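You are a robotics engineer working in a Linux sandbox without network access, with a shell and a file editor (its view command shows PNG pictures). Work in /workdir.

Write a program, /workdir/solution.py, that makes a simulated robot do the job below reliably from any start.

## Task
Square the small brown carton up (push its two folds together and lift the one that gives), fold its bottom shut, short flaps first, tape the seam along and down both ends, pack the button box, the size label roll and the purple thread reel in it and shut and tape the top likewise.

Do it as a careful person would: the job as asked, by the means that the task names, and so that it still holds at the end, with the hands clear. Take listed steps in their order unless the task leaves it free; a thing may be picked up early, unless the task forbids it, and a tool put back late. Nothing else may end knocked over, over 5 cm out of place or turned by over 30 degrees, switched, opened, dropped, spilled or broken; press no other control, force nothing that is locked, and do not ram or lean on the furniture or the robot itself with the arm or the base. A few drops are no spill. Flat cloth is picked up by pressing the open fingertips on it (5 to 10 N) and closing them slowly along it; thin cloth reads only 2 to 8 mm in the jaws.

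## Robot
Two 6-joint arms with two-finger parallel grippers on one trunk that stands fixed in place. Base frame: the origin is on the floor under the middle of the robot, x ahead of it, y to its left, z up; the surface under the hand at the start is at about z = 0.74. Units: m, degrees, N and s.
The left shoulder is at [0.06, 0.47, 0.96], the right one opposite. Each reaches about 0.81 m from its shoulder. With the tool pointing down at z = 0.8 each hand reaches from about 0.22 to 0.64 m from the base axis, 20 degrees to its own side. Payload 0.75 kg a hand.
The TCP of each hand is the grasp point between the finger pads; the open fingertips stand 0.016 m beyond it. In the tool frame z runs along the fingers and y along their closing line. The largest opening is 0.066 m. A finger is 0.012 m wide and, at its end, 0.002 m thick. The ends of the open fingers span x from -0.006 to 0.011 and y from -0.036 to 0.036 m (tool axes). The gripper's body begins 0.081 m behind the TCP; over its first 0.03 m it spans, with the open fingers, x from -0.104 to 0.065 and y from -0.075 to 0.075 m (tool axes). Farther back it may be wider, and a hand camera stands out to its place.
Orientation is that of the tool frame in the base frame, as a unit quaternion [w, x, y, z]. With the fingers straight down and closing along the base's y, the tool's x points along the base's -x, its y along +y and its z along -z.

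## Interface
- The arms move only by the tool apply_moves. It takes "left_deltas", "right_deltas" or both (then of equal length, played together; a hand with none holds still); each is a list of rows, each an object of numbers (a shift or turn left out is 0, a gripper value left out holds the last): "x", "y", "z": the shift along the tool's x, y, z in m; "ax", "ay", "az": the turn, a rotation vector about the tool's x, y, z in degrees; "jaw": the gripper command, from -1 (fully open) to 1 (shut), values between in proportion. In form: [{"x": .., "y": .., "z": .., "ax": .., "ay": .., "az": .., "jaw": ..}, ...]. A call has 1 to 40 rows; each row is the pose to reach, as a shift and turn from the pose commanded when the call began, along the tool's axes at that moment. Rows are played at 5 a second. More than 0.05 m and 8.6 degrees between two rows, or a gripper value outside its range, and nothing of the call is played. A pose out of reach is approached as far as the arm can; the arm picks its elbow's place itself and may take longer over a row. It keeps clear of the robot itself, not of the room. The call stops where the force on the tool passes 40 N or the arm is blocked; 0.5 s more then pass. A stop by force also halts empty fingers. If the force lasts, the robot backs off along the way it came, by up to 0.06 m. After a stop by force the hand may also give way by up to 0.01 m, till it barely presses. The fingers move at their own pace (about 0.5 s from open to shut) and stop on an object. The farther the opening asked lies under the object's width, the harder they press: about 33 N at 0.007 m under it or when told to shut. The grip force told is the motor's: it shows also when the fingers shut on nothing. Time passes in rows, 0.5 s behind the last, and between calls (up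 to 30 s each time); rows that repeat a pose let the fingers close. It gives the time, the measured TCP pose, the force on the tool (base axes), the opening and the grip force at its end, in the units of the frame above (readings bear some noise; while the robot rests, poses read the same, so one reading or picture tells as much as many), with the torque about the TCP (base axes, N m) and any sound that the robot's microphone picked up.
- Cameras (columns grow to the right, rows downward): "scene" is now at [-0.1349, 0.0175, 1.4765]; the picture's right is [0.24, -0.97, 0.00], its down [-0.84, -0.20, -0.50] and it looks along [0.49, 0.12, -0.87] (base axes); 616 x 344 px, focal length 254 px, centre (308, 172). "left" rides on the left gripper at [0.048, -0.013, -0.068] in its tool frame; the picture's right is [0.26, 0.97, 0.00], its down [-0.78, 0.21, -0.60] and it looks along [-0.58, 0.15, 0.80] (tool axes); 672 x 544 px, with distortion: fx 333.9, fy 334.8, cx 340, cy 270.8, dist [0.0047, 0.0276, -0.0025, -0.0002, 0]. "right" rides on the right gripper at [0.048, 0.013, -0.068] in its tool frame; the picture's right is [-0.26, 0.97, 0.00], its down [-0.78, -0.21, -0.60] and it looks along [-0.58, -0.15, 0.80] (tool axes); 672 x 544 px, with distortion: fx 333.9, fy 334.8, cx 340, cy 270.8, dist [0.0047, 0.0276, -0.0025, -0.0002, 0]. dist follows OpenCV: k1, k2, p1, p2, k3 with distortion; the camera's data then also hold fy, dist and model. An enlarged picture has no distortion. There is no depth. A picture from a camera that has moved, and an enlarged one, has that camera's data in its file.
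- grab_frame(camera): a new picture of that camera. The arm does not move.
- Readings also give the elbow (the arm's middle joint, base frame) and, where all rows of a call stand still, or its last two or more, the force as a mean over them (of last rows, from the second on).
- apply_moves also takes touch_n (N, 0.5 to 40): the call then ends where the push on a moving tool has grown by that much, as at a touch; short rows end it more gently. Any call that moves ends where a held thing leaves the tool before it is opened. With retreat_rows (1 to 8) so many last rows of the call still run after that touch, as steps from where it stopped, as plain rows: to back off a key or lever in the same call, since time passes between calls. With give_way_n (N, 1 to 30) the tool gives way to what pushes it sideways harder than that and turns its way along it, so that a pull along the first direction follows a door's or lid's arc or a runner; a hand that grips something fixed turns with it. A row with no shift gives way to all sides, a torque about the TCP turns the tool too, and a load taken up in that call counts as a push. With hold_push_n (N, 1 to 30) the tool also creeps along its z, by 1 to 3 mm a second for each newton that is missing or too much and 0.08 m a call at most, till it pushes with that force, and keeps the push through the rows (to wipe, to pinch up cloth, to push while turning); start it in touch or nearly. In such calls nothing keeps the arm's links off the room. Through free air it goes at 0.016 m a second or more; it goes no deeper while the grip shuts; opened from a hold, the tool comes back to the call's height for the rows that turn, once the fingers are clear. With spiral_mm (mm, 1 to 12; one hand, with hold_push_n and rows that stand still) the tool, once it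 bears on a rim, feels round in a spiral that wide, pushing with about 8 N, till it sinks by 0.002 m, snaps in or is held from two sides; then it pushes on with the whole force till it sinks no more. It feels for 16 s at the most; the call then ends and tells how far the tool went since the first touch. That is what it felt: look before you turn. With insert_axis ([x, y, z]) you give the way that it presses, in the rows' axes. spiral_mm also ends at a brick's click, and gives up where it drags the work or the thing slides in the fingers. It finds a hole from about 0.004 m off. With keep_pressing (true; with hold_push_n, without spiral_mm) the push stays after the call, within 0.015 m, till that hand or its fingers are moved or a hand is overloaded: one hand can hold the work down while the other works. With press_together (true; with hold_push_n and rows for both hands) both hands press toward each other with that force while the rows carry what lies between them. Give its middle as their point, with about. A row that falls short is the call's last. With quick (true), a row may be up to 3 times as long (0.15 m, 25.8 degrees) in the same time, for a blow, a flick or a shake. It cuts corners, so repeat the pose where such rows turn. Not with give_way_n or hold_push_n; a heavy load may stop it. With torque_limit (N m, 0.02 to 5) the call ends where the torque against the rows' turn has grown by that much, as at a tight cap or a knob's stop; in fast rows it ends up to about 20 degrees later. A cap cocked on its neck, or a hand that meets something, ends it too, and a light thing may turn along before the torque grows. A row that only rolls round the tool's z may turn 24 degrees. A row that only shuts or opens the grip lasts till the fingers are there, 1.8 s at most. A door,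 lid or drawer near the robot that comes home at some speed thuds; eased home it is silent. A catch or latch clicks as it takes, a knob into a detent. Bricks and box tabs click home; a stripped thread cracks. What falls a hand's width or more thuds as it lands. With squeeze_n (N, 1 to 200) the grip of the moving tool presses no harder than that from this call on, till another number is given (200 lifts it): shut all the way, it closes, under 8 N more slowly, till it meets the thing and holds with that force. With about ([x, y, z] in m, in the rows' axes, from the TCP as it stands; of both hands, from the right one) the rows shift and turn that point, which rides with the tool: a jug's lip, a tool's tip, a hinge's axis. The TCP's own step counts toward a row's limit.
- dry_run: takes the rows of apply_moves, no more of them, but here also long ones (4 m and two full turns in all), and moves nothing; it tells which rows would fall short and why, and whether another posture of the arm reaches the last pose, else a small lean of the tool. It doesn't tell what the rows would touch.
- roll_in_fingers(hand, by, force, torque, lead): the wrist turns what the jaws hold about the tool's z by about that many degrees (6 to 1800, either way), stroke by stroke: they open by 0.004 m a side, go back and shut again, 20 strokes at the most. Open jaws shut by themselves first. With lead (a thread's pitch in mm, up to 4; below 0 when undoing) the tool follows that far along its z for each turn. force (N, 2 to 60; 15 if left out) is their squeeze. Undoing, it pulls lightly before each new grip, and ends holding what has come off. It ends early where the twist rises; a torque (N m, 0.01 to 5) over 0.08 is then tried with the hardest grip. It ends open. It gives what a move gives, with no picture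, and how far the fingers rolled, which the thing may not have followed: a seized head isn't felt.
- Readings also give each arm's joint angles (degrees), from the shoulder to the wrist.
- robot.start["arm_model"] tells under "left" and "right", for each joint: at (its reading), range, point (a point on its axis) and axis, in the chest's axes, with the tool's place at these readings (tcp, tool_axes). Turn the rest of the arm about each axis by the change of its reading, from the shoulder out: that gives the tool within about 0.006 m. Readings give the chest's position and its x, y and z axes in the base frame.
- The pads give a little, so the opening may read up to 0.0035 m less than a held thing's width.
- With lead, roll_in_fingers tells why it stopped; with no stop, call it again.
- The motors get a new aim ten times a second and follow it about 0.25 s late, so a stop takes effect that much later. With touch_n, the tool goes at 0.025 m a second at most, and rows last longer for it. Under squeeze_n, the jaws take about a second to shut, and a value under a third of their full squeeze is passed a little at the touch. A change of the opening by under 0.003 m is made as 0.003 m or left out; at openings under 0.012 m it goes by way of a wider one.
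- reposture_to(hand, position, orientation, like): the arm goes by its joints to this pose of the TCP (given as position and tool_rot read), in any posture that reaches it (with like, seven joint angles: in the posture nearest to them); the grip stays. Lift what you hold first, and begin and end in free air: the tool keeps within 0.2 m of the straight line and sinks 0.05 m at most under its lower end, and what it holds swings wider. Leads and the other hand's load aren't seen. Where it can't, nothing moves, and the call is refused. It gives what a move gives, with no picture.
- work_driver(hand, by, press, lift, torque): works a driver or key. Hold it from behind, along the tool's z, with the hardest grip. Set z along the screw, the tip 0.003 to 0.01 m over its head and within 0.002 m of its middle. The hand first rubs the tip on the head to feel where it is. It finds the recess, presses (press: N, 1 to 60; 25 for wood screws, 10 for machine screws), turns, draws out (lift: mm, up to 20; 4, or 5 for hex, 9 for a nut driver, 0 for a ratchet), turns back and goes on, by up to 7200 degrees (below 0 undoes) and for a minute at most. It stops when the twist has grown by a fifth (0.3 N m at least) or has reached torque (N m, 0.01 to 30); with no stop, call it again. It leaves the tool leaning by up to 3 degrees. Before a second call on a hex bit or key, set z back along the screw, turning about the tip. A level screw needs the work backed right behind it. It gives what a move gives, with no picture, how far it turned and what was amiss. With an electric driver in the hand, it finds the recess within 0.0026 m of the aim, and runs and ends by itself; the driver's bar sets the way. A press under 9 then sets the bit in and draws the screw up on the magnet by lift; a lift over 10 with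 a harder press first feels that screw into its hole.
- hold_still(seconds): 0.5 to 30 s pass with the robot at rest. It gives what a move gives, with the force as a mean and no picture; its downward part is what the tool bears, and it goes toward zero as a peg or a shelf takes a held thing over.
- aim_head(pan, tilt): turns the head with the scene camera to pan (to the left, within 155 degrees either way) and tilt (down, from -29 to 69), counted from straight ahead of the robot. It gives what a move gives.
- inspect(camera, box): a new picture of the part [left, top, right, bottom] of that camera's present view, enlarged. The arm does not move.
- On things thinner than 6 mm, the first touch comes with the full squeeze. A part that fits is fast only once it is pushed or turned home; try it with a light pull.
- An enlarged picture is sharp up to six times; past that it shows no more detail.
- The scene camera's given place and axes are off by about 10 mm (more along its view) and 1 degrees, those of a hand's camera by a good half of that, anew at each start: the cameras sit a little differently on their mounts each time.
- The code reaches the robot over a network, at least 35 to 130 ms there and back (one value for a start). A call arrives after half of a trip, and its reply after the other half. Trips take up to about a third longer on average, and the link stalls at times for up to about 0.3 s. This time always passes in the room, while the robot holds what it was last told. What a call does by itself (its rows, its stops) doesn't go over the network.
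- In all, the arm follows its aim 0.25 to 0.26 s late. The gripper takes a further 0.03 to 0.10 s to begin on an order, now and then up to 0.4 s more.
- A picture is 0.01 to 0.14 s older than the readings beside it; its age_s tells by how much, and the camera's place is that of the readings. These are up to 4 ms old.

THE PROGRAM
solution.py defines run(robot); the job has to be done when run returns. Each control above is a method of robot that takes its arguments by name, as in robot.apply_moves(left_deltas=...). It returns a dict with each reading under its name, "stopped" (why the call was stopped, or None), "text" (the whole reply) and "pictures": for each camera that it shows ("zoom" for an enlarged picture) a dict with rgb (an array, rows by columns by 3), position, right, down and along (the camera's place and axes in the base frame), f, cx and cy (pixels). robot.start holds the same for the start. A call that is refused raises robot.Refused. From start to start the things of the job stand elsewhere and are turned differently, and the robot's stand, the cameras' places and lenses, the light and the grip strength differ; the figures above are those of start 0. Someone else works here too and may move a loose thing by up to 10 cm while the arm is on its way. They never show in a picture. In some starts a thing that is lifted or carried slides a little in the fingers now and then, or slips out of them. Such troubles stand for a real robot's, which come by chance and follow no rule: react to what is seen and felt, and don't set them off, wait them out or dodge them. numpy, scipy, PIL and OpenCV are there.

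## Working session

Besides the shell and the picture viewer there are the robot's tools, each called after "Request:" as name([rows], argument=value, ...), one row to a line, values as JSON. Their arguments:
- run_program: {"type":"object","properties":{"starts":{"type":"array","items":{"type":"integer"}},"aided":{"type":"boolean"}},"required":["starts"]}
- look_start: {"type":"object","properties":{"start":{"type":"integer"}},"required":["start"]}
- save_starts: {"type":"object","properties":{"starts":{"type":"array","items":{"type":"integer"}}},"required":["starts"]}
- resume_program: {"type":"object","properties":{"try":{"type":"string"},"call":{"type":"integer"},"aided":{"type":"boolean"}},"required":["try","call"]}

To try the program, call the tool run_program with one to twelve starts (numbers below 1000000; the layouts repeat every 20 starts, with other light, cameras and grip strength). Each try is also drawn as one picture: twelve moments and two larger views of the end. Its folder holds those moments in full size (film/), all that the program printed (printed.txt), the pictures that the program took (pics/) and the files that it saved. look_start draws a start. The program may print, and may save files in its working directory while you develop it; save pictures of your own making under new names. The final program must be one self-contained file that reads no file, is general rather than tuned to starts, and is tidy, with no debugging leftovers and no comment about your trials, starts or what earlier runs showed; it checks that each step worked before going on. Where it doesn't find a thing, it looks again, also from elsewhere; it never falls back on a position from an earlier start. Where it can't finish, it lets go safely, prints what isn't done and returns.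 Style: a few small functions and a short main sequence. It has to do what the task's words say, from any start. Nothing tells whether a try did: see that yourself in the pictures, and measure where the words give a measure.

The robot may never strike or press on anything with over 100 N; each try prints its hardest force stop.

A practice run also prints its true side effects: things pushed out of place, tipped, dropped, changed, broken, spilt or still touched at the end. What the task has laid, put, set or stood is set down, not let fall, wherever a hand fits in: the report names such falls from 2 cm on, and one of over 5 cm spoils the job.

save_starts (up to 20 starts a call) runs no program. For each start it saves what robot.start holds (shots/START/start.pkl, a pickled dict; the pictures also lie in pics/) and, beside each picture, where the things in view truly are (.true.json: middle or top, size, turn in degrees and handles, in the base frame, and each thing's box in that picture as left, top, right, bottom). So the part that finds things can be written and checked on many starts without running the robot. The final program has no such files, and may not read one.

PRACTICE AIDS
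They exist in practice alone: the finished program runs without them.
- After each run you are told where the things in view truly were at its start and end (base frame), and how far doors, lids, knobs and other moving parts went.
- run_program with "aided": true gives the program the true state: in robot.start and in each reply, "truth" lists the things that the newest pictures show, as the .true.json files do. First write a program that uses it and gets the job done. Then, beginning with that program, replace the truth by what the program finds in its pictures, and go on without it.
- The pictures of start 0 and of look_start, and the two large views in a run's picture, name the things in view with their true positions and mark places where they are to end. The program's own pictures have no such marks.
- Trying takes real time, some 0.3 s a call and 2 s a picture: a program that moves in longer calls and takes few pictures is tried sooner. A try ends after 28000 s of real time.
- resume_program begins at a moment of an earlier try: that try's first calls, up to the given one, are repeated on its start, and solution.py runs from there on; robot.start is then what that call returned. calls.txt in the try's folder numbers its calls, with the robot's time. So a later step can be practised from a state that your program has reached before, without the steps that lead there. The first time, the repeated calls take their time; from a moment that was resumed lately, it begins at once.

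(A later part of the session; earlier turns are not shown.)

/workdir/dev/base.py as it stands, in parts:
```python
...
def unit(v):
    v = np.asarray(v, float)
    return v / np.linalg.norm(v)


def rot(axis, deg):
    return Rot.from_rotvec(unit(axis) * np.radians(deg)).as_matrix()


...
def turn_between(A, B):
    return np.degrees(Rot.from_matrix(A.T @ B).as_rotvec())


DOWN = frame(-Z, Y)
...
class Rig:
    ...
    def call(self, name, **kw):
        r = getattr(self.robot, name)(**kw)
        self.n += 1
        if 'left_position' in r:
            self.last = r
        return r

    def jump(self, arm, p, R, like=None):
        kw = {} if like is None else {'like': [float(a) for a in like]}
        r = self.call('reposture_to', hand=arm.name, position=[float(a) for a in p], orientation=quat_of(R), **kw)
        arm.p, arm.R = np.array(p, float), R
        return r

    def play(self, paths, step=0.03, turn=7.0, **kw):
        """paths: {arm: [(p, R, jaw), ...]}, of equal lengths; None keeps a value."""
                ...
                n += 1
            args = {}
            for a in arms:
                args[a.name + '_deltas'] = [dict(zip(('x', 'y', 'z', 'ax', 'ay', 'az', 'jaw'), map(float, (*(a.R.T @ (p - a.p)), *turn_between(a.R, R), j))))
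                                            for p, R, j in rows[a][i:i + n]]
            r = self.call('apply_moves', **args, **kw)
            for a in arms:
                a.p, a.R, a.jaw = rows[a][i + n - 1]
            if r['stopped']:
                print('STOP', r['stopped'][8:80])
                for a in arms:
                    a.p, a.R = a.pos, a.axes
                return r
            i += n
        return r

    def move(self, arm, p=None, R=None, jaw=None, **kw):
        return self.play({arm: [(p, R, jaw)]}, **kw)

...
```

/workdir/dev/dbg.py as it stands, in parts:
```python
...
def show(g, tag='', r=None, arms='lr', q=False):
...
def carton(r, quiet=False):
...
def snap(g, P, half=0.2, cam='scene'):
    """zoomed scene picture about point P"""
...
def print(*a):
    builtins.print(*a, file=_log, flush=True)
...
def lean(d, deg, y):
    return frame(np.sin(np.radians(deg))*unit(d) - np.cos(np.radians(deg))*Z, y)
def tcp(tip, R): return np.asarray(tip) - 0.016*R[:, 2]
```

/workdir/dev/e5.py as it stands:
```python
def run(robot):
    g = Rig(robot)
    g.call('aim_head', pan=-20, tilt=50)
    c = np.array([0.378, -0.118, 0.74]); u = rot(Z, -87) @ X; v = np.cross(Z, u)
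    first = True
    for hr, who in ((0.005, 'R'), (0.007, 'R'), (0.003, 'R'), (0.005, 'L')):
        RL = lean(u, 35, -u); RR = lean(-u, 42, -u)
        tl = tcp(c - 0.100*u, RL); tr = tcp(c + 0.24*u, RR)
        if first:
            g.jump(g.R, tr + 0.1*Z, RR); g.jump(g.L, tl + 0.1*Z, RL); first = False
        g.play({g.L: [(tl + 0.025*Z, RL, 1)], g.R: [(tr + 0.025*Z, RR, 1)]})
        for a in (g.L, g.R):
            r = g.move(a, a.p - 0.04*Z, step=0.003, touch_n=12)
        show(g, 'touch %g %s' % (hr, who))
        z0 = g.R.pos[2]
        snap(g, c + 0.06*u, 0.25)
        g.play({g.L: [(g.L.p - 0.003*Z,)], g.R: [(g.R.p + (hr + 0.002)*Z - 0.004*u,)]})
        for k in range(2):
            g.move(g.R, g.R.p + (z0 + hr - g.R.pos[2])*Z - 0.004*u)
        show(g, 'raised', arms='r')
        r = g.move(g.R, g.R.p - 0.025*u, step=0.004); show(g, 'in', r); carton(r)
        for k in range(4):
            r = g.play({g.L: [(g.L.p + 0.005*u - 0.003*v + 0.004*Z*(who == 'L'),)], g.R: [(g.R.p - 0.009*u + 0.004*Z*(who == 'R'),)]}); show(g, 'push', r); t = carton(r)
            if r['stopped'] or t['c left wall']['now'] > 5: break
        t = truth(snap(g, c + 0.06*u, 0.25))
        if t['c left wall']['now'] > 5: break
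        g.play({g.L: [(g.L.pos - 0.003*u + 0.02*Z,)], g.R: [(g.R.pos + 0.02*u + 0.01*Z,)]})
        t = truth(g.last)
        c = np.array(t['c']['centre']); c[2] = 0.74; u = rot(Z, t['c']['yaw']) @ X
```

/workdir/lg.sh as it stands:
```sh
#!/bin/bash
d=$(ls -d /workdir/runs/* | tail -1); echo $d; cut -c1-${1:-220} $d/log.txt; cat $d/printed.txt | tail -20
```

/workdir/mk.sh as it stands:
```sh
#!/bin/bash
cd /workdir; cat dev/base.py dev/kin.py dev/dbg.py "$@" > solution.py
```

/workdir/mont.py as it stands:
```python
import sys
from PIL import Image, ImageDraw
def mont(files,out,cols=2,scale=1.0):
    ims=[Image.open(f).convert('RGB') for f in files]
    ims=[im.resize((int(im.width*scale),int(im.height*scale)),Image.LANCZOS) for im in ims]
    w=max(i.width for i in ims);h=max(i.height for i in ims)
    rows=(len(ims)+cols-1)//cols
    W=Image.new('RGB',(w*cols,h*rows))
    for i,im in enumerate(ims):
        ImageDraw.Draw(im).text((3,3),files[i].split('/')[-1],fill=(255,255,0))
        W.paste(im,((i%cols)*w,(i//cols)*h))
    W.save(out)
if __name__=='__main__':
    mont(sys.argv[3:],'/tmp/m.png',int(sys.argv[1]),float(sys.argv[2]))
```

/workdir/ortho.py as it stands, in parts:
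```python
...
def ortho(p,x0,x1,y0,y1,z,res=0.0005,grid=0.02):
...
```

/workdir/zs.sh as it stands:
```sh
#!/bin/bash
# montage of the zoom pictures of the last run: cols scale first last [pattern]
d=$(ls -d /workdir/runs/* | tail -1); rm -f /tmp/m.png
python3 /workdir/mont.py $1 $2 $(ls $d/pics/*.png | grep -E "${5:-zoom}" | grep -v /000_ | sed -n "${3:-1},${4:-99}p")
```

```bash
cd /workdir; ./lg.sh | grep -v 'changed by' | sed 's/baw=178.0//; s/rw=2.0//'
```

```text
/workdir/runs/013_start1
#6 touch 0.005 R |L 368 -6 755 e 0 0 0 F 0 0 -1 w0 |R 386 -367 765 e 0 0 0 F 0 1 -2 w0
     carton [0.378, -0.118, 0.742] yaw -87.0 tilt 0 z [0.74, 0.743]; lw=2.0
#11 raised |R 387 -358 771 e 2 -3 0 F 4 0 -3 w0
#12 in |L 368 -6 755 e 0 0 3 F -2 2 3 w0 |R 387 -333 770 e 3 -3 0 F 3 0 -2 w0
     carton [0.378, -0.118, 0.742] yaw -87.0 tilt 0 z [0.74, 0.743]; lw=2.0
#13 push |L 368 -8 755 e 3 3 3 F -7 9 5 w0 |R 386 -324 772 e 2 -3 -2 F 7 -1 -7 w0
     carton [0.378, -0.118, 0.742] yaw -87.0 tilt 0 z [0.74, 0.743]; lw=2.0
#14 push |L 366 -14 755 e 3 2 3 F -6 9 5 w0 |R 385 -315 775 e 2 -3 -4 F 5 -1 -6 w0
     carton [0.378, -0.118, 0.742] yaw -87.0 tilt 0 z [0.74, 0.743]; lw=2.0
#15 push |L 365 -18 755 e 5 3 3 F -5 10 4 w0 |R 384 -305 780 e 2 -2 -3 F 7 -1 -6 w0
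     carton [0.378, -0.121, 0.742] yaw -86.0 tilt 0 z [0.74, 0.744]; lw=2.0
#16 push |L 362 -22 755 e 5 5 3 F -6 9 6 w0 |R 383 -296 782 e 1 -2 -4 F 5 -1 -6 w0
     carton [0.377, -0.125, 0.742] yaw -86.0 tilt 0 z [0.74, 0.743]; lw=2.0
     carton [0.377, -0.125, 0.742] yaw -86.0 tilt 0 z [0.74, 0.744]; lw=2.0
#21 touch 0.007 R |L 368 -18 755 e 0 0 0 F 0 1 0 w0 |R 393 -375 767 e 0 0 0 F 0 1 -4 w0
     carton [0.377, -0.125, 0.742] yaw -86.0 tilt 0 z [0.74, 0.743]; lw=2.0
#25 raised |R 395 -365 776 e 3 -3 2 F 6 -2 -2 w0
#26 in |L 368 -18 755 e 0 0 3 F -1 2 2 w0 |R 393 -340 774 e 3 -3 1 F 7 -1 -6 w0
     carton [0.377, -0.125, 0.742] yaw -86.0 tilt 0 z [0.74, 0.743]; lw=2.0
#27 push |L 366 -21 756 e 0 2 4 F -6 9 4 w0 |R 392 -331 777 e 2 -2 0 F 8 0 -6 w0
     carton [0.377, -0.125, 0.742] yaw -86.0 tilt 0 z [0.74, 0.744]; lw=2.0
#28 push |L 364 -25 756 e 1 3 3 F -6 9 4 w0 |R 392 -322 781 e 3 -2 0 F 7 -1 -7 w0
     carton [0.377, -0.129, 0.742] yaw -85.0 tilt 0 z [0.74, 0.743]; lw=2.0
#29 push |L 362 -31 756 e 1 2 4 F -5 8 4 w0 |R 391 -313 786 e 2 -2 0 F 7 0 -6 w0
     carton [0.377, -0.135, 0.742] yaw -85.0 tilt 0 z [0.74, 0.744]; lw=2.0
#30 push |L 362 -34 755 e 5 4 3 F -6 10 5 w0 |R 390 -306 790 e 3 -4 0 F 8 -1 -5 w0
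     carton [0.378, -0.138, 0.742] yaw -85.0 tilt 0 z [0.74, 0.743]; lw=2.0
     carton [0.378, -0.138, 0.742] yaw -85.0 tilt 0 z [0.74, 0.743]; lw=2.0
#35 touch 0.003 R |L 366 -31 756 e 0 0 0 F -1 2 1 w0 |R 402 -389 779 e 0 0 0 F 0 1 -1 w0
     carton [0.378, -0.138, 0.742] yaw -85.0 tilt 0 z [0.74, 0.743]; lw=2.0
#39 raised |R 401 -379 783 e 0 -2 -2 F 7 -1 -5 w0
#40 in |L 367 -31 756 e 1 0 3 F -2 4 4 w0 |R 399 -354 781 e 1 -2 -4 F 8 -1 -6 w0
     carton [0.378, -0.138, 0.742] yaw -85.0 tilt 0 z [0.74, 0.743]; lw=2.0
#41 push |L 366 -32 756 e 2 3 3 F -6 8 4 w0 |R 398 -344 786 e 0 -1 -3 F 7 -1 -6 w0
     carton [0.378, -0.138, 0.742] yaw -85.0 tilt 0 z [0.74, 0.743]; lw=2.0
#42 push |L 363 -38 757 e 2 3 4 F -6 10 4 w0 |R 396 -335 791 e -1 -2 -3 F 8 0 -6 w0
     carton [0.378, -0.142, 0.742] yaw -85.0 tilt 0 z [0.74, 0.744]; lw=2.0
#43 push |L 361 -44 756 e 2 3 4 F -6 10 4 w0 |R 395 -326 794 e -1 -1 -3 F 8 -1 -6 w0
     carton [0.378, -0.146, 0.742] yaw -85.0 tilt 0 z [0.74, 0.744]; lw=2.0
#44 push |L 359 -49 758 e 4 3 5 F -7 9 4 w0 |R 395 -318 798 e -1 -2 -4 F 8 0 -5 w0
     carton [0.378, -0.151, 0.742] yaw -84.0 tilt 0 z [0.74, 0.744]; lw=2.0
     carton [0.378, -0.151, 0.742] yaw -84.0 tilt 0 z [0.74, 0.744]; lw=2.0
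#49 touch 0.005 L |L 365 -44 756 e 0 0 0 F 0 1 0 w0 |R 402 -398 779 e 0 0 0 F 0 1 0 w0
     carton [0.378, -0.152, 0.742] yaw -84.0 tilt 0 z [0.74, 0.743]; lw=2.0
#53 raised |R 401 -389 784 e 0 -3 -2 F 7 -2 -4 w0
#54 in |L 365 -44 756 e 0 0 3 F -1 1 2 w0 |R 397 -364 783 e -2 -3 -2 F 7 -3 -6 w0
     carton [0.378, -0.152, 0.742] yaw -84.0 tilt 0 z [0.74, 0.743]; lw=2.0
#55 push |L 364 -46 757 e 2 3 0 F -6 8 2 w0 |R 396 -354 783 e -2 -2 -2 F 7 -1 -6 w0
     carton [0.378, -0.152, 0.742] yaw -84.0 tilt 0 z [0.74, 0.743]; lw=2.0
#56 push |L 360 -50 758 e 0 5 -3 F -4 7 -1 w0 |R 395 -347 783 e -1 -4 -3 F 8 -1 -6 w0
     carton [0.378, -0.152, 0.742] yaw -84.0 tilt 0 z [0.74, 0.743]; lw=2.0
#57 push |L 358 -56 763 e 0 3 -2 F -5 8 2 w0 |R 394 -337 783 e -1 -3 -3 F 9 0 -7 w0
     carton [0.377, -0.158, 0.744] yaw -83.0 tilt 1 z [0.74, 0.748]; lw=2.0
#58 push |L 355 -62 768 e 0 2 -1 F -4 8 2 w0 |R 394 -328 783 e -1 -3 -3 F 7 -1 -5 w0
     carton [0.376, -0.163, 0.742] yaw -82.0 tilt 0 z [0.74, 0.743]; lw=2.0
     carton [0.376, -0.163, 0.742] yaw -82.0 tilt 0 z [0.74, 0.743]; lw=2.0
```

```bash
cd /workdir
sed -i 's/lean(-u, 42, -u)/lean(-u, 33, -u)/; s/c + 0.24\*u, RR/c + 0.237*u, RR/; s/; show(g, .push., r); t = carton(r)/; t = truth(r)/' dev/e5.py
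sed -i "s/^        t = truth(snap(g, c + 0.06\*u, 0.25))/        show(g, 'pushed'); t = truth(snap(g, c + 0.06*u, 0.25))/" dev/e5.py; ./mk.sh dev/e5.py
```

```text
(no output)
```

Request:
run_program(starts=[1], aided=true)

```text
start 1: the program ran to its end; ended at 69 s after 57 calls; force stops 1, the hardest at 40 N; side effects: parcel is still touched; parcel right is still touched; picture: runs/014_start1/film.png
truly, at the start (base frame, m): small brown carton middle [0.378, -0.118, 0.742], turned -87.0 degrees; button box middle [0.283, 0.024, 0.756], turned 83.0 degrees; small brown carton inside top [0.336, -0.12, 0.808], turned -87.0 degrees; size label roll middle [0.378, 0.09, 0.755], turned 88.0 degrees; purple thread reel middle [0.532, 0.101, 0.769], turned 134.0 degrees; small brown carton back top flap middle [0.467, -0.243, 0.75], turned to 0.0 degrees (shut 90.0, open 0.0); small brown carton back wall middle [0.386, -0.247, 0.75], turned to 178.0 degrees (shut 90.0, open 0.0); carton leaflet middle [0.61, -0.165, 0.873], turned -89.0 degrees; small brown carton back bottom flap middle [0.305, -0.252, 0.75], turned to 0.0 degrees (shut 90.0, open 0.0); small brown carton front top flap middle [0.46, -0.113, 0.742], turned to 0.0 degrees (shut 90.0, open 0.0); small brown carton left top flap middle [0.454, -0.083, 0.748], turned to 0.0 degrees (shut 90.0, open 0.0); small brown carton left wall middle [0.377, -0.088, 0.748], turned to 2.0 degrees (shut 90.0, open 0.0); green thumb knob middle [0.349, 0.21, 0.757], turned -90.0 degrees; small brown carton front bottom flap middle [0.297, -0.123, 0.742], turned to 0.0 degrees (shut 90.0, open 0.0); blue thumb knob middle [0.401, 0.21, 0.757], turned -90.0 degrees; small brown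 carton left bottom flap middle [0.299, -0.092, 0.748], turned to 0.0 degrees (shut 90.0, open 0.0)
truly, at the end (base frame, m): small brown carton middle [0.38, -0.109, 0.756], turned -81.0 degrees; button box middle [0.283, 0.024, 0.756], turned 83.0 degrees; small brown carton inside top [0.339, -0.118, 0.823], turned -81.0 degrees; size label roll middle [0.394, 0.105, 0.755], turned 89.0 degrees; purple thread reel middle [0.532, 0.101, 0.769], turned 134.0 degrees; small brown carton left wall middle [0.375, -0.08, 0.764], turned to 2.0 degrees (shut 90.0, open 0.0); small brown carton right wall middle [0.406, -0.267, 0.753], turned to 2.0 degrees (shut 90.0, open 0.0); small brown carton left top flap middle [0.452, -0.067, 0.763], turned to 0.0 degrees (shut 90.0, open 0.0); small brown carton back wall middle [0.401, -0.238, 0.761], turned to 178.0 degrees (shut 90.0, open 0.0); small brown carton left bottom flap middle [0.299, -0.092, 0.764], turned to -0.0 degrees (shut 90.0, open 0.0); small brown carton right bottom flap middle [0.329, -0.28, 0.754], turned to 0.4 degrees (shut 90.0, open 0.0); small brown carton back top flap middle [0.481, -0.225, 0.761], turned to -1.3 degrees (shut 90.0, open 0.0); small brown carton front top flap middle [0.46, -0.096, 0.756], turned to 0.2 degrees (shut 90.0, open 0.0); small brown carton front bottom flap middle [0.3, -0.122, 0.757], turned to 0.5 degrees (shut 90.0, open 0.0); small brown carton back bottom flap middle [0.321, -0.251, 0.761], turned to -0.0 degrees (shut 90.0, open 0.0); red tape gun middle [0.503, -0.476, 0.769], turned 1.0 degrees
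truly, parts that move: small brown carton back top flap turns from 90 (shut) to 0 (open) degrees: 0 at the start, -2.2 to 0 on the way, -1.3 at the end; small brown carton back wall turns from 90 (shut) to 0 (open) degrees: 178 at the start, 178 to 178 on the way, 178 at the end; small brown carton back bottom flap turns from 90 (shut) to 0 (open) degrees: 0 at the start, 0 to 0 on the way, -0 at the end; small brown carton front top flap turns from 90 (shut) to 0 (open) degrees: 0 at the start, 0 to 0.2 on the way, 0.2 at the end; small brown carton left top flap turns from 90 (shut) to 0 (open) degrees: 0 at the start, 0 to 0 on the way, 0 at the end; small brown carton left wall turns from 90 (shut) to 0 (open) degrees: 2 at the start, 2 to 2 on the way, 2 at the end; small brown carton front bottom flap turns from 90 (shut) to 0 (open) degrees: 0 at the start, 0 to 0.5 on the way, 0.5 at the end; small brown carton left bottom flap turns from 90 (shut) to 0 (open) degrees: 0 at the start, 0 to 0 on the way, -0 at the end
```

```bash
cd /workdir; ./lg.sh | grep -v 'changed by' | sed 's/baw=178.0//; s/rw=2.0//'
```

```text
/workdir/runs/014_start1
#6 touch 0.005 R |L 367 -7 755 e 0 -1 0 F -2 3 0 w0 |R 386 -363 748 e 0 0 0 F -2 0 1 w0
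     carton [0.378, -0.118, 0.742] yaw -87.0 tilt 0 z [0.74, 0.743]; lw=2.0
#11 raised |R 386 -354 754 e 0 -3 -3 F 1 0 -4 w0
#12 in |L 374 -2 755 e 7 4 3 F -1 5 3 w0 |R 390 -341 752 e 5 -15 -4 F -1 -10 0 w0
     carton [0.378, -0.106, 0.742] yaw -87.0 tilt 0 z [0.74, 0.744]; lw=2.0
#16 pushed |L 380 -3 755 e 24 24 3 F -12 32 19 w0 |R 403 -338 762 e 20 -48 -10 F 0 -28 -5 w0 r -3 0 -6
     carton [0.387, -0.106, 0.744] yaw -85.0 tilt 2 z [0.74, 0.749]; lw=2.0
#21 touch 0.007 R |L 374 -8 757 e 0 0 0 F -2 2 1 w0 |R 399 -347 750 e 0 0 0 F 1 0 -1 w0
     carton [0.381, -0.113, 0.743] yaw -85.0 tilt 1 z [0.74, 0.746]; lw=2.0
#25 raised |R 401 -346 758 e 3 -10 -4 F 5 -7 -7 w0
#26 in |L 380 -3 756 e 7 6 2 F -1 5 8 w0 |R 406 -340 757 e 10 -30 -6 F 4 -17 -5 w0 r -1 0 -3
     carton [0.387, -0.107, 0.744] yaw -85.0 tilt 1 z [0.741, 0.747]; lw=2.0
STOP in row 1 (left hand): the force on the tool passed its limit at 40 N (th
#29 pushed |L 383 -1 755 e 0 0 0 F 3 -3 0 w0 |R 414 -338 768 e 0 0 0 F 1 -1 2 w0
     carton [0.392, -0.105, 0.746] yaw -84.0 tilt 3 z [0.74, 0.752]; lw=2.0
#34 touch 0.003 R |L 369 -8 755 e 0 1 0 F 0 0 0 w0 |R 404 -345 751 e 0 0 0 F -2 0 0 w0
     carton [0.379, -0.112, 0.742] yaw -84.0 tilt 0 z [0.74, 0.744]; lw=2.0
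#38 raised |R 406 -345 754 e 3 -12 -6 F 5 -6 -6 w0
#39 in |L 374 -4 755 e 5 5 2 F -1 5 9 w0 |R 410 -340 753 e 10 -32 -6 F 4 -18 -5 w0 r -2 0 -3
     carton [0.384, -0.108, 0.742] yaw -83.0 tilt 0 z [0.74, 0.744];batf=-1.1  lw=2.0
STOP in row 1 (right hand): the arm was blocked; the commanded pose is now th
#42 pushed |L 377 -3 755 e 0 0 0 F 2 -3 0 w0 |R 420 -338 764 e 0 0 0 F 0 -1 3 w0
     carton [0.39, -0.106, 0.745] yaw -82.0 tilt 2 z [0.74, 0.75];batf=-1.4  lw=2.0
#47 touch 0.005 L |L 364 -10 756 e 0 0 0 F -2 3 1 w0 |R 410 -346 750 e 0 0 0 F 2 -1 1 w0
     carton [0.377, -0.113, 0.742] yaw -82.0 tilt 0 z [0.74, 0.744];batf=-1.4  lw=2.0
#51 raised |R 412 -345 756 e 3 -11 -4 F 6 -7 -7 w0
#52 in |L 369 -6 755 e 6 5 2 F -1 7 10 w0 |R 418 -340 756 e 12 -31 -4 F 10 -18 -5 w0 r -1 -1 -3
     carton [0.383, -0.109, 0.743] yaw -81.0 tilt 1 z [0.74, 0.746];batf=-1.4  lw=2.0
STOP in row 1 (right hand): the arm was blocked; the commanded pose is now th
#55 pushed |L 372 -3 756 e 0 0 0 F 2 -2 1 w0 |R 424 -337 755 e 0 0 0 F 0 0 0 w0
     carton [0.387, -0.106, 0.743] yaw -81.0 tilt 0 z [0.741, 0.745];batf=-2.1  lw=2.0
```

```bash
cd /workdir
cat > dev/e6.py <<'E'

def run(robot):
    g = Rig(robot)
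    g.call('aim_head', pan=-20, tilt=50)
    c = np.array([0.378, -0.118, 0.74]); u = rot(Z, -87) @ X; v = np.cross(Z, u)
    d = unit(v + 0.6*u)
    RL = lean(d, 45, -d); RR = lean(-u, 33, -u)
    tl = tcp(c + 0.01*u - 0.114*v, RL); tr = tcp(c + 0.237*u, RR)
    g.jump(g.R, tr + 0.1*Z, RR); g.jump(g.L, tl + 0.1*Z, RL)
    g.play({g.L: [(tl + 0.03*Z - 0.02*v, RL, 1)], g.R: [(tr + 0.025*Z, RR, 1)]}); show(g, q=True)
    for a in (g.L, g.R):
        r = g.move(a, a.p - 0.04*Z, step=0.003, touch_n=12)
    show(g, 'touch'); print(tl)
    z0 = g.L.pos[2]
    goal = np.array([*(tl - 0.010*v)[:2], z0 + 0.014])
    g.move(g.L, goal)
    for k in range(2): g.move(g.L, g.L.p + goal - g.L.pos)
    show(g, 'ready', arms='l'); snap(g, tl, 0.1)
    g.move(g.L, g.L.p + 0.022*v - 0.020*Z, step=0.003); show(g, 'pinned', arms='l')
    snap(g, tl, 0.1)
    g.move(g.R, g.R.p - 0.025*u + 0.001*Z, step=0.004); show(g, 'in'); t = carton(g.last)
    c = np.array(t['c']['centre']); c[2] = 0.74
    hinge = c + 0.095*u
    z0 = g.R.p[2] - tr[2]
    def at(a, r=0.114):
        return (tcp(hinge + r*(np.cos(np.radians(a))*u + np.sin(np.radians(a))*Z) + z0*Z, RR),)
    for a0, a1 in ((0, 15), (15, 45), (45, 85)):
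        g.play({g.R: [at(a) for a in np.linspace(a0, a1, 8)]}); show(g, 'arc %d' % a1)
        snap(g, c + 0.06*u + 0.05*Z, 0.25)
    g.move(g.R, g.R.p + 0.08*u, step=0.01); show(g, 'back')
    snap(g, c + 0.06*u + 0.05*Z, 0.25)
    g.call('hold_still', seconds=5); carton(g.last)
E
./mk.sh dev/e6.py
```

```text
(no output)
```

Request:
run_program(starts=[1], aided=true)

```text
start 1: the program ran to its end; ended at 35 s after 23 calls; force stops 0; side effects: none; picture: runs/015_start1/film.png
truly, at the start (base frame, m): small brown carton middle [0.378, -0.118, 0.742], turned -87.0 degrees; button box middle [0.283, 0.024, 0.756], turned 83.0 degrees; small brown carton inside top [0.336, -0.12, 0.808], turned -87.0 degrees; size label roll middle [0.378, 0.09, 0.755], turned 88.0 degrees; purple thread reel middle [0.532, 0.101, 0.769], turned 134.0 degrees; small brown carton back top flap middle [0.467, -0.243, 0.75], turned to 0.0 degrees (shut 90.0, open 0.0); small brown carton back wall middle [0.386, -0.247, 0.75], turned to 178.0 degrees (shut 90.0, open 0.0); carton leaflet middle [0.61, -0.165, 0.873], turned -89.0 degrees; small brown carton back bottom flap middle [0.305, -0.252, 0.75], turned to 0.0 degrees (shut 90.0, open 0.0); small brown carton front top flap middle [0.46, -0.113, 0.742], turned to 0.0 degrees (shut 90.0, open 0.0); small brown carton left top flap middle [0.454, -0.083, 0.748], turned to 0.0 degrees (shut 90.0, open 0.0); small brown carton left wall middle [0.377, -0.088, 0.748], turned to 2.0 degrees (shut 90.0, open 0.0); green thumb knob middle [0.349, 0.21, 0.757], turned -90.0 degrees; small brown carton front bottom flap middle [0.297, -0.123, 0.742], turned to 0.0 degrees (shut 90.0, open 0.0); blue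 thumb knob middle [0.401, 0.21, 0.757], turned -90.0 degrees; small brown carton left bottom flap middle [0.299, -0.092, 0.748], turned to 0.0 degrees (shut 90.0, open 0.0)
truly, at the end (base frame, m): small brown carton middle [0.378, -0.118, 0.742], turned -87.0 degrees; button box middle [0.283, 0.024, 0.756], turned 83.0 degrees; small brown carton inside top [0.336, -0.12, 0.808], turned -87.0 degrees; size label roll middle [0.378, 0.09, 0.755], turned 88.0 degrees; purple thread reel middle [0.532, 0.101, 0.769], turned 134.0 degrees; small brown carton front bottom flap middle [0.297, -0.123, 0.742], turned to 0.0 degrees (shut 90.0, open 0.0); small brown carton left bottom flap middle [0.299, -0.092, 0.748], turned to 0.0 degrees (shut 90.0, open 0.0); small brown carton left wall middle [0.377, -0.088, 0.748], turned to 2.0 degrees (shut 90.0, open 0.0); small brown carton back bottom flap middle [0.305, -0.252, 0.75], turned to 0.0 degrees (shut 90.0, open 0.0); small brown carton back wall middle [0.386, -0.247, 0.75], turned to 178.0 degrees (shut 90.0, open 0.0); small brown carton right bottom flap middle [0.311, -0.282, 0.744], turned to -0.0 degrees (shut 90.0, open 0.0); small brown carton back top flap middle [0.467, -0.243, 0.75], turned to 0.0 degrees (shut 90.0, open 0.0); small brown carton left top flap middle [0.454, -0.083, 0.748], turned to 0.0 degrees (shut 90.0, open 0.0); small brown carton front top flap middle [0.46, -0.113, 0.742], turned to 0.0 degrees (shut 90.0, open 0.0); red tape gun middle [0.503, -0.476, 0.769], turned 1.0 degrees; carton leaflet middle [0.61, -0.165, 0.873], turned -89.0 degrees
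truly, parts that move: small brown carton back top flap turns from 90 (shut) to 0 (open) degrees: 0 at the start, 0 to 0 on the way, 0 at the end; small brown carton back wall turns from 90 (shut) to 0 (open) degrees: 178 at the start, 178 to 178 on the way, 178 at the end; small brown carton back bottom flap turns from 90 (shut) to 0 (open) degrees: 0 at the start, 0 to 0 on the way, 0 at the end; small brown carton front top flap turns from 90 (shut) to 0 (open) degrees: 0 at the start, 0 to 0 on the way, 0 at the end; small brown carton left top flap turns from 90 (shut) to 0 (open) degrees: 0 at the start, 0 to 0 on the way, 0 at the end; small brown carton left wall turns from 90 (shut) to 0 (open) degrees: 2 at the start, 2 to 2 on the way, 2 at the end; small brown carton front bottom flap turns from 90 (shut) to 0 (open) degrees: 0 at the start, 0 to 0 on the way, 0 at the end; small brown carton left bottom flap turns from 90 (shut) to 0 (open) degrees: 0 at the start, 0 to 0 on the way, 0 at the end
```

```bash
cd /workdir; ./lg.sh | grep -v 'changed by' ; ./zs.sh 3 0.7 1 6
```

```text
/workdir/runs/015_start1
#4  |L 255 -125 839 e 20 5 58 F 0 0 3 w0 q 82 49 66 -50 48 174 |R 390 -364 828 e -1 0 49 F 2 1 4 w0 q 0 18 123 44 51 -35
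    left hand out of reach, approached as far as the arm can: row 1 (row 1: the arm would meet the robot's body; short by 0.02 m and 0.0 degrees)
#6 touch |L 255 -126 835 e 20 4 93 F 0 -4 8 w0 |R 389 -364 786 e -2 0 48 F 1 0 4 w0
[ 0.25468682 -0.12864745  0.75131371]
#9 ready |L 246 -130 849 e 22 5 89 F 1 -1 3 w0
     carton [0.378, -0.118, 0.742] yaw -87.0 tilt 0 z [0.74, 0.743];baw=178.0 lw=2.0
#12 pinned |L 251 -132 834 e 6 2 94 F -5 14 10 w0
     carton [0.378, -0.118, 0.742] yaw -87.0 tilt 0 z [0.74, 0.743];baw=178.0 lw=2.0
#14 in |L 252 -132 834 e 6 1 94 F -5 12 10 w0 |R 387 -340 785 e -2 -2 46 F -2 -2 2 w0
     carton [0.378, -0.118, 0.742] yaw -87.0 tilt 0 z [0.74, 0.743];baw=178.0 lw=2.0
#15 arc 15 |L 252 -132 834 e 6 1 94 F -4 12 9 w0 |R 385 -335 809 e -4 -3 40 F 4 -1 -6 w0
     carton [0.378, -0.118, 0.742] yaw -87.0 tilt 0 z [0.74, 0.743];baw=178.0 lw=2.0
#17 arc 45 |L 252 -133 834 e 6 1 94 F -4 11 9 w0 |R 381 -305 857 e -7 -3 37 F -1 -1 -7 w0
     carton [0.378, -0.118, 0.742] yaw -87.0 tilt 0 z [0.74, 0.743];baw=178.0 lw=2.0
#19 arc 85 |L 252 -133 834 e 7 1 94 F -4 11 9 w0 |R 377 -236 890 e -7 -5 38 F -2 -2 -3 w0
     carton [0.378, -0.118, 0.742] yaw -87.0 tilt 0 z [0.74, 0.743];baw=178.0 lw=2.0
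#21 back |L 252 -133 834 e 7 1 94 F -4 9 8 w0 |R 385 -310 896 e -3 2 43 F 9 2 -3 w0
     carton [0.378, -0.118, 0.742] yaw -87.0 tilt 0 z [0.74, 0.743];baw=178.0 lw=2.0
     carton [0.378, -0.118, 0.742] yaw -87.0 tilt 0 z [0.74, 0.743];baw=178.0 lw=2.0
```

View /tmp/m.png

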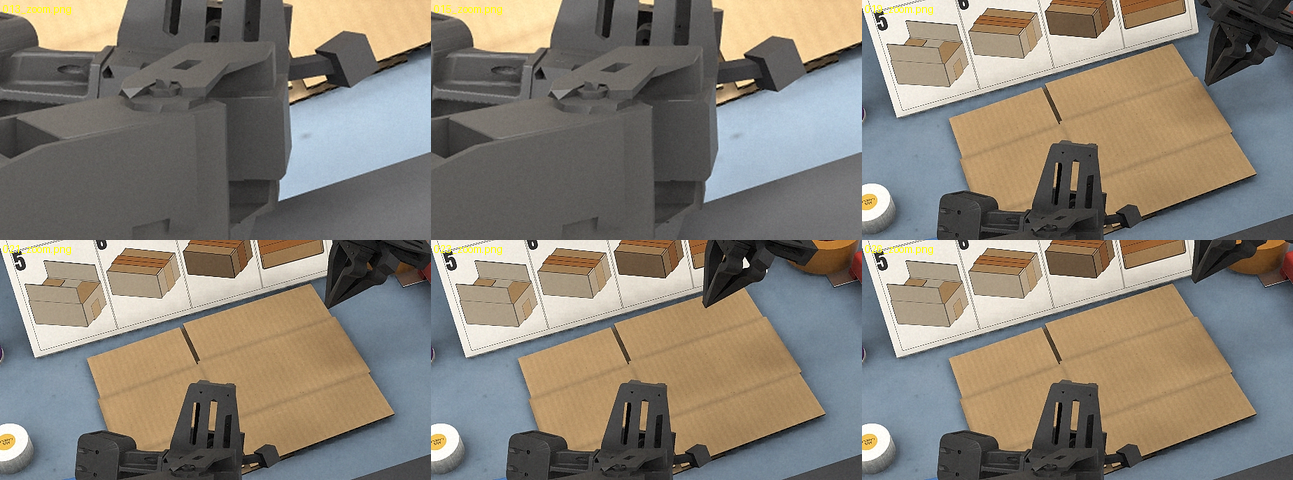

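```bash
cd /workdir
python3 - <<'E'
s=open('dev/base.py').read()
s=s.replace("""            if r['stopped']:
                print('STOP', r['stopped'][8:80])""","""            if r['stopped'] or 'out of reach' in r['text']:
                if 'as was asked' not in r['text']: print('STOP', (r['stopped'] or 'short')[:90])""")
open('dev/base.py','w').write(s)
s=open('dev/e6.py').read()
s=s.replace("""    d = unit(v + 0.6*u)
    RL = lean(d, 45, -d); RR""","""    def ok(p, R):
        a = g.R; row = dict(zip(('x', 'y', 'z', 'ax', 'ay', 'az'), map(float, (*(a.R.T @ (p - a.p)), *turn_between(a.R, R)))))
        return g.call('dry_run', right_deltas=[row])['text']
    g.jump(g.R, [0.35, -0.2, 0.95], DOWN)
    for R, p in ((DOWN, [0.15, -0.2, 0.76]), (DOWN, [0.15, -0.2, 0.70]), (rot(Z, 90) @ DOWN, [0.15, -0.2, 0.74])):
        g.jump(g.R, [0.33, -0.2, 0.95], R)
        a = g.R
        rows = [dict(zip('xyz', map(float, a.R.T @ (np.array(q) - a.p)))) for q in ([0.33, -0.2, p[2]], p)]
        print(g.call('dry_run', right_deltas=rows)['text'][:330])
        rows = [dict(zip('xyz', map(float, a.R.T @ (np.array(q) - a.p)))) for q in ([0.12, -0.2, 0.95], [0.12, -0.2, 0.7])]
        print(g.call('dry_run', right_deltas=rows)['text'][:330])
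    RL = rot(v, 30) @ lean(v, 18, v); print(RL[:, 2]); RR""")
s=s.replace("tl = tcp(c + 0.01*u - 0.114*v, RL)","tl = tcp(c - 0.015*u - 0.114*v + 0.033*RL[:, 1], RL)")
s=s.replace("(tl + 0.03*Z - 0.02*v, RL, 1)","(tl + 0.03*Z - 0.012*v, RL, -1)").replace("(tl - 0.010*v)[:2], z0 + 0.014","(tl - 0.008*v)[:2], z0 + 0.012")
s=s.replace("""    for a0, a1 in ((0, 15), (15, 45), (45, 85)):""","""    for a0, a1 in ((0, 6), (6, 14)):""").replace("rot(v, 30)","rot(v, -30)")
s=s.replace("; show(g, 'back')","; show(g, 'back'); carton(g.last)")
open('dev/e6.py','w').write(s)
import numpy as np
from scipy.spatial.transform import Rotation as R
print(R.from_rotvec([np.radians(-30),0,0]).apply([0,0,-1]))
E
./mk.sh dev/e6.py
```

```text
[ 0.        -0.5       -0.8660254]
```

Request:
run_program(starts=[1], aided=true)

```text
start 1: the program ran to its end; ended at 36 s after 31 calls; force stops 0; side effects: none; picture: runs/016_start1/film.png
truly, at the start (base frame, m): small brown carton middle [0.378, -0.118, 0.742], turned -87.0 degrees; button box middle [0.283, 0.024, 0.756], turned 83.0 degrees; small brown carton inside top [0.336, -0.12, 0.808], turned -87.0 degrees; size label roll middle [0.378, 0.09, 0.755], turned 88.0 degrees; purple thread reel middle [0.532, 0.101, 0.769], turned 134.0 degrees; small brown carton back top flap middle [0.467, -0.243, 0.75], turned to 0.0 degrees (shut 90.0, open 0.0); small brown carton back wall middle [0.386, -0.247, 0.75], turned to 178.0 degrees (shut 90.0, open 0.0); carton leaflet middle [0.61, -0.165, 0.873], turned -89.0 degrees; small brown carton back bottom flap middle [0.305, -0.252, 0.75], turned to 0.0 degrees (shut 90.0, open 0.0); small brown carton front top flap middle [0.46, -0.113, 0.742], turned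 to 0.0 degrees (shut 90.0, open 0.0); small brown carton left top flap middle [0.454, -0.083, 0.748], turned to 0.0 degrees (shut 90.0, open 0.0); small brown carton left wall middle [0.377, -0.088, 0.748], turned to 2.0 degrees (shut 90.0, open 0.0); green thumb knob middle [0.349, 0.21, 0.757], turned -90.0 degrees; small brown carton front bottom flap middle [0.297, -0.123, 0.742], turned to 0.0 degrees (shut 90.0, open 0.0); blue thumb knob middle [0.401, 0.21, 0.757], turned -90.0 degrees; small brown carton left bottom flap middle [0.299, -0.092, 0.748], turned to 0.0 degrees (shut 90.0, open 0.0)
truly, at the end (base frame, m): small brown carton middle [0.378, -0.089, 0.742], turned -86.0 degrees; button box middle [0.28, 0.036, 0.756], turned 89.0 degrees; small brown carton inside top [0.336, -0.092, 0.808], turned -86.0 degrees; size label roll middle [0.378, 0.09, 0.755], turned 88.0 degrees; purple thread reel middle [0.532, 0.101, 0.769], turned 134.0 degrees; small brown carton front bottom flap middle [0.297, -0.095, 0.742], turned to 0.0 degrees (shut 90.0, open 0.0); small brown carton left bottom flap middle [0.299, -0.064, 0.748], turned to 0.0 degrees (shut 90.0, open 0.0); small brown carton left wall middle [0.376, -0.059, 0.748], turned to 2.0 degrees (shut 90.0, open 0.0); small brown carton back bottom flap middle [0.306, -0.224, 0.75], turned to 0.0 degrees (shut 90.0, open 0.0); small brown carton back wall middle [0.387, -0.219, 0.75], turned to 178.0 degrees (shut 90.0, open 0.0); red tape gun middle [0.503, -0.476, 0.769], turned 1.0 degrees; small brown carton left top flap middle [0.453, -0.054, 0.748], turned to 0.0 degrees (shut 90.0, open 0.0); small brown carton right wall middle [0.389, -0.249, 0.744], turned to 2.0 degrees (shut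 90.0, open 0.0); small brown carton front top flap middle [0.459, -0.084, 0.742], turned to -0.0 degrees (shut 90.0, open 0.0); small brown carton right top flap middle [0.467, -0.243, 0.744], turned to -0.0 degrees (shut 90.0, open 0.0); small brown carton back top flap middle [0.468, -0.213, 0.75], turned to 0.0 degrees (shut 90.0, open 0.0)
truly, parts that move: small brown carton back top flap turns from 90 (shut) to 0 (open) degrees: 0 at the start, 0 to 0 on the way, 0 at the end; small brown carton back wall turns from 90 (shut) to 0 (open) degrees: 178 at the start, 178 to 178 on the way, 178 at the end; small brown carton back bottom flap turns from 90 (shut) to 0 (open) degrees: 0 at the start, 0 to 0 on the way, 0 at the end; small brown carton front top flap turns from 90 (shut) to 0 (open) degrees: 0 at the start, 0 to 0 on the way, -0 at the end; small brown carton left top flap turns from 90 (shut) to 0 (open) degrees: 0 at the start, 0 to 0 on the way, 0 at the end; small brown carton left wall turns from 90 (shut) to 0 (open) degrees: 2 at the start, 2 to 2 on the way, 2 at the end; small brown carton front bottom flap turns from 90 (shut) to 0 (open) degrees: 0 at the start, 0 to 0 on the way, 0 at the end; small brown carton left bottom flap turns from 90 (shut) to 0 (open) degrees: 0 at the start, 0 to 0 on the way, 0 at the end
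```

```bash
cd /workdir; ./lg.sh 330; ./zs.sh 3 0.7 1 6
```

```text
/workdir/runs/016_start1
right hand would fall short: row 2 (row 2: the arm would meet the robot's body; short by 0.089 m and 0.0 degrees; no clear posture reaches the last pose from here)
right hand would fall short: row 2 (row 2: the arm would meet the robot's body; short by 0.155 m and 0.0 degrees; no clear posture reaches the last pose from here)
right hand would fall short: row 2 (row 2: the arm would meet the robot's body; short by 0.094 m and 0.0 degrees; no clear posture reaches the last pose from here)
right hand would fall short: row 2 (row 2: the arm would meet the robot's body; short by 0.155 m and 0.0 degrees; no clear posture reaches the last pose from here)
right hand would fall short: row 2 (row 2: the arm would meet the robot's body; short by 0.105 m and 0.0 degrees; no clear posture reaches the last pose from here)
right hand would fall short: row 2 (row 2: the arm would meet the robot's body; short by 0.155 m and 0.0 degrees; no clear posture reaches the last pose from here)
[ 0.33348072 -0.45870386 -0.8236391 ]
#14  |L 279 -91 785 e 2 5 -7 F 1 -2 3 w66 q 72 45 81 -27 24 12 |R 389 -363 779 e -2 1 1 F 3 -1 4 w0 q 0 26 124 50 46 -44
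STOP short
#16 touch |L 278 -91 782 e 0 0 0 F 1 -2 0 w66 |R 385 -363 748 e 0 0 0 F 1 1 0 w0
[ 0.28911051 -0.09491324  0.76200957]
#19 ready |L 281 -96 794 e -4 4 -12 F -2 1 -5 w66
     carton [0.378, -0.118, 0.742] yaw -87.0 tilt 0 z [0.74, 0.743];baw=178.0 lw=2.0
#22 pinned |L 305 -99 789 e -3 0 4 F -5 10 4 w66
     carton [0.378, -0.118, 0.742] yaw -87.0 tilt 0 z [0.74, 0.743];baw=178.0 lw=2.0
#24 in |L 305 -99 789 e -2 -1 4 F -6 9 4 w66 |R 386 -341 748 e 2 -3 0 F -2 -1 1 w0
     carton [0.378, -0.106, 0.742] yaw -87.0 tilt 0 z [0.74, 0.744];baw=178.0 lw=2.0
#25 arc 6 |L 305 -99 789 e -2 -1 4 F -4 9 3 w66 |R 389 -328 754 e 0 -5 -6 F 1 -1 -8 w0
     carton [0.378, -0.093, 0.743] yaw -86.0 tilt 1 z [0.74, 0.746];baw=178.0 lw=2.0
#27 arc 14 |L 305 -99 789 e -2 -1 4 F -3 8 3 w66 |R 390 -324 770 e 1 -4 -6 F 3 -1 -7 w0
     carton [0.378, -0.089, 0.748] yaw -86.0 tilt 4 z [0.74, 0.755];baw=178.0 lw=2.0
#29 back |L 306 -99 789 e -2 -1 4 F -2 6 3 w66 |R 389 -398 773 e -5 2 -3 F -3 0 -3 w0
     carton [0.378, -0.089, 0.742] yaw -86.0 tilt 0 z [0.74, 0.743];baw=178.0 lw=2.0
     carton [0.378, -0.089, 0.742] yaw -86.0 tilt 0 z [0.74, 0.743];baw=178.0 lw=2.0
     carton [0.378, -0.089, 0.742] yaw -86.0 tilt 0 z [0.74, 0.743];baw=178.0 lw=2.0
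```

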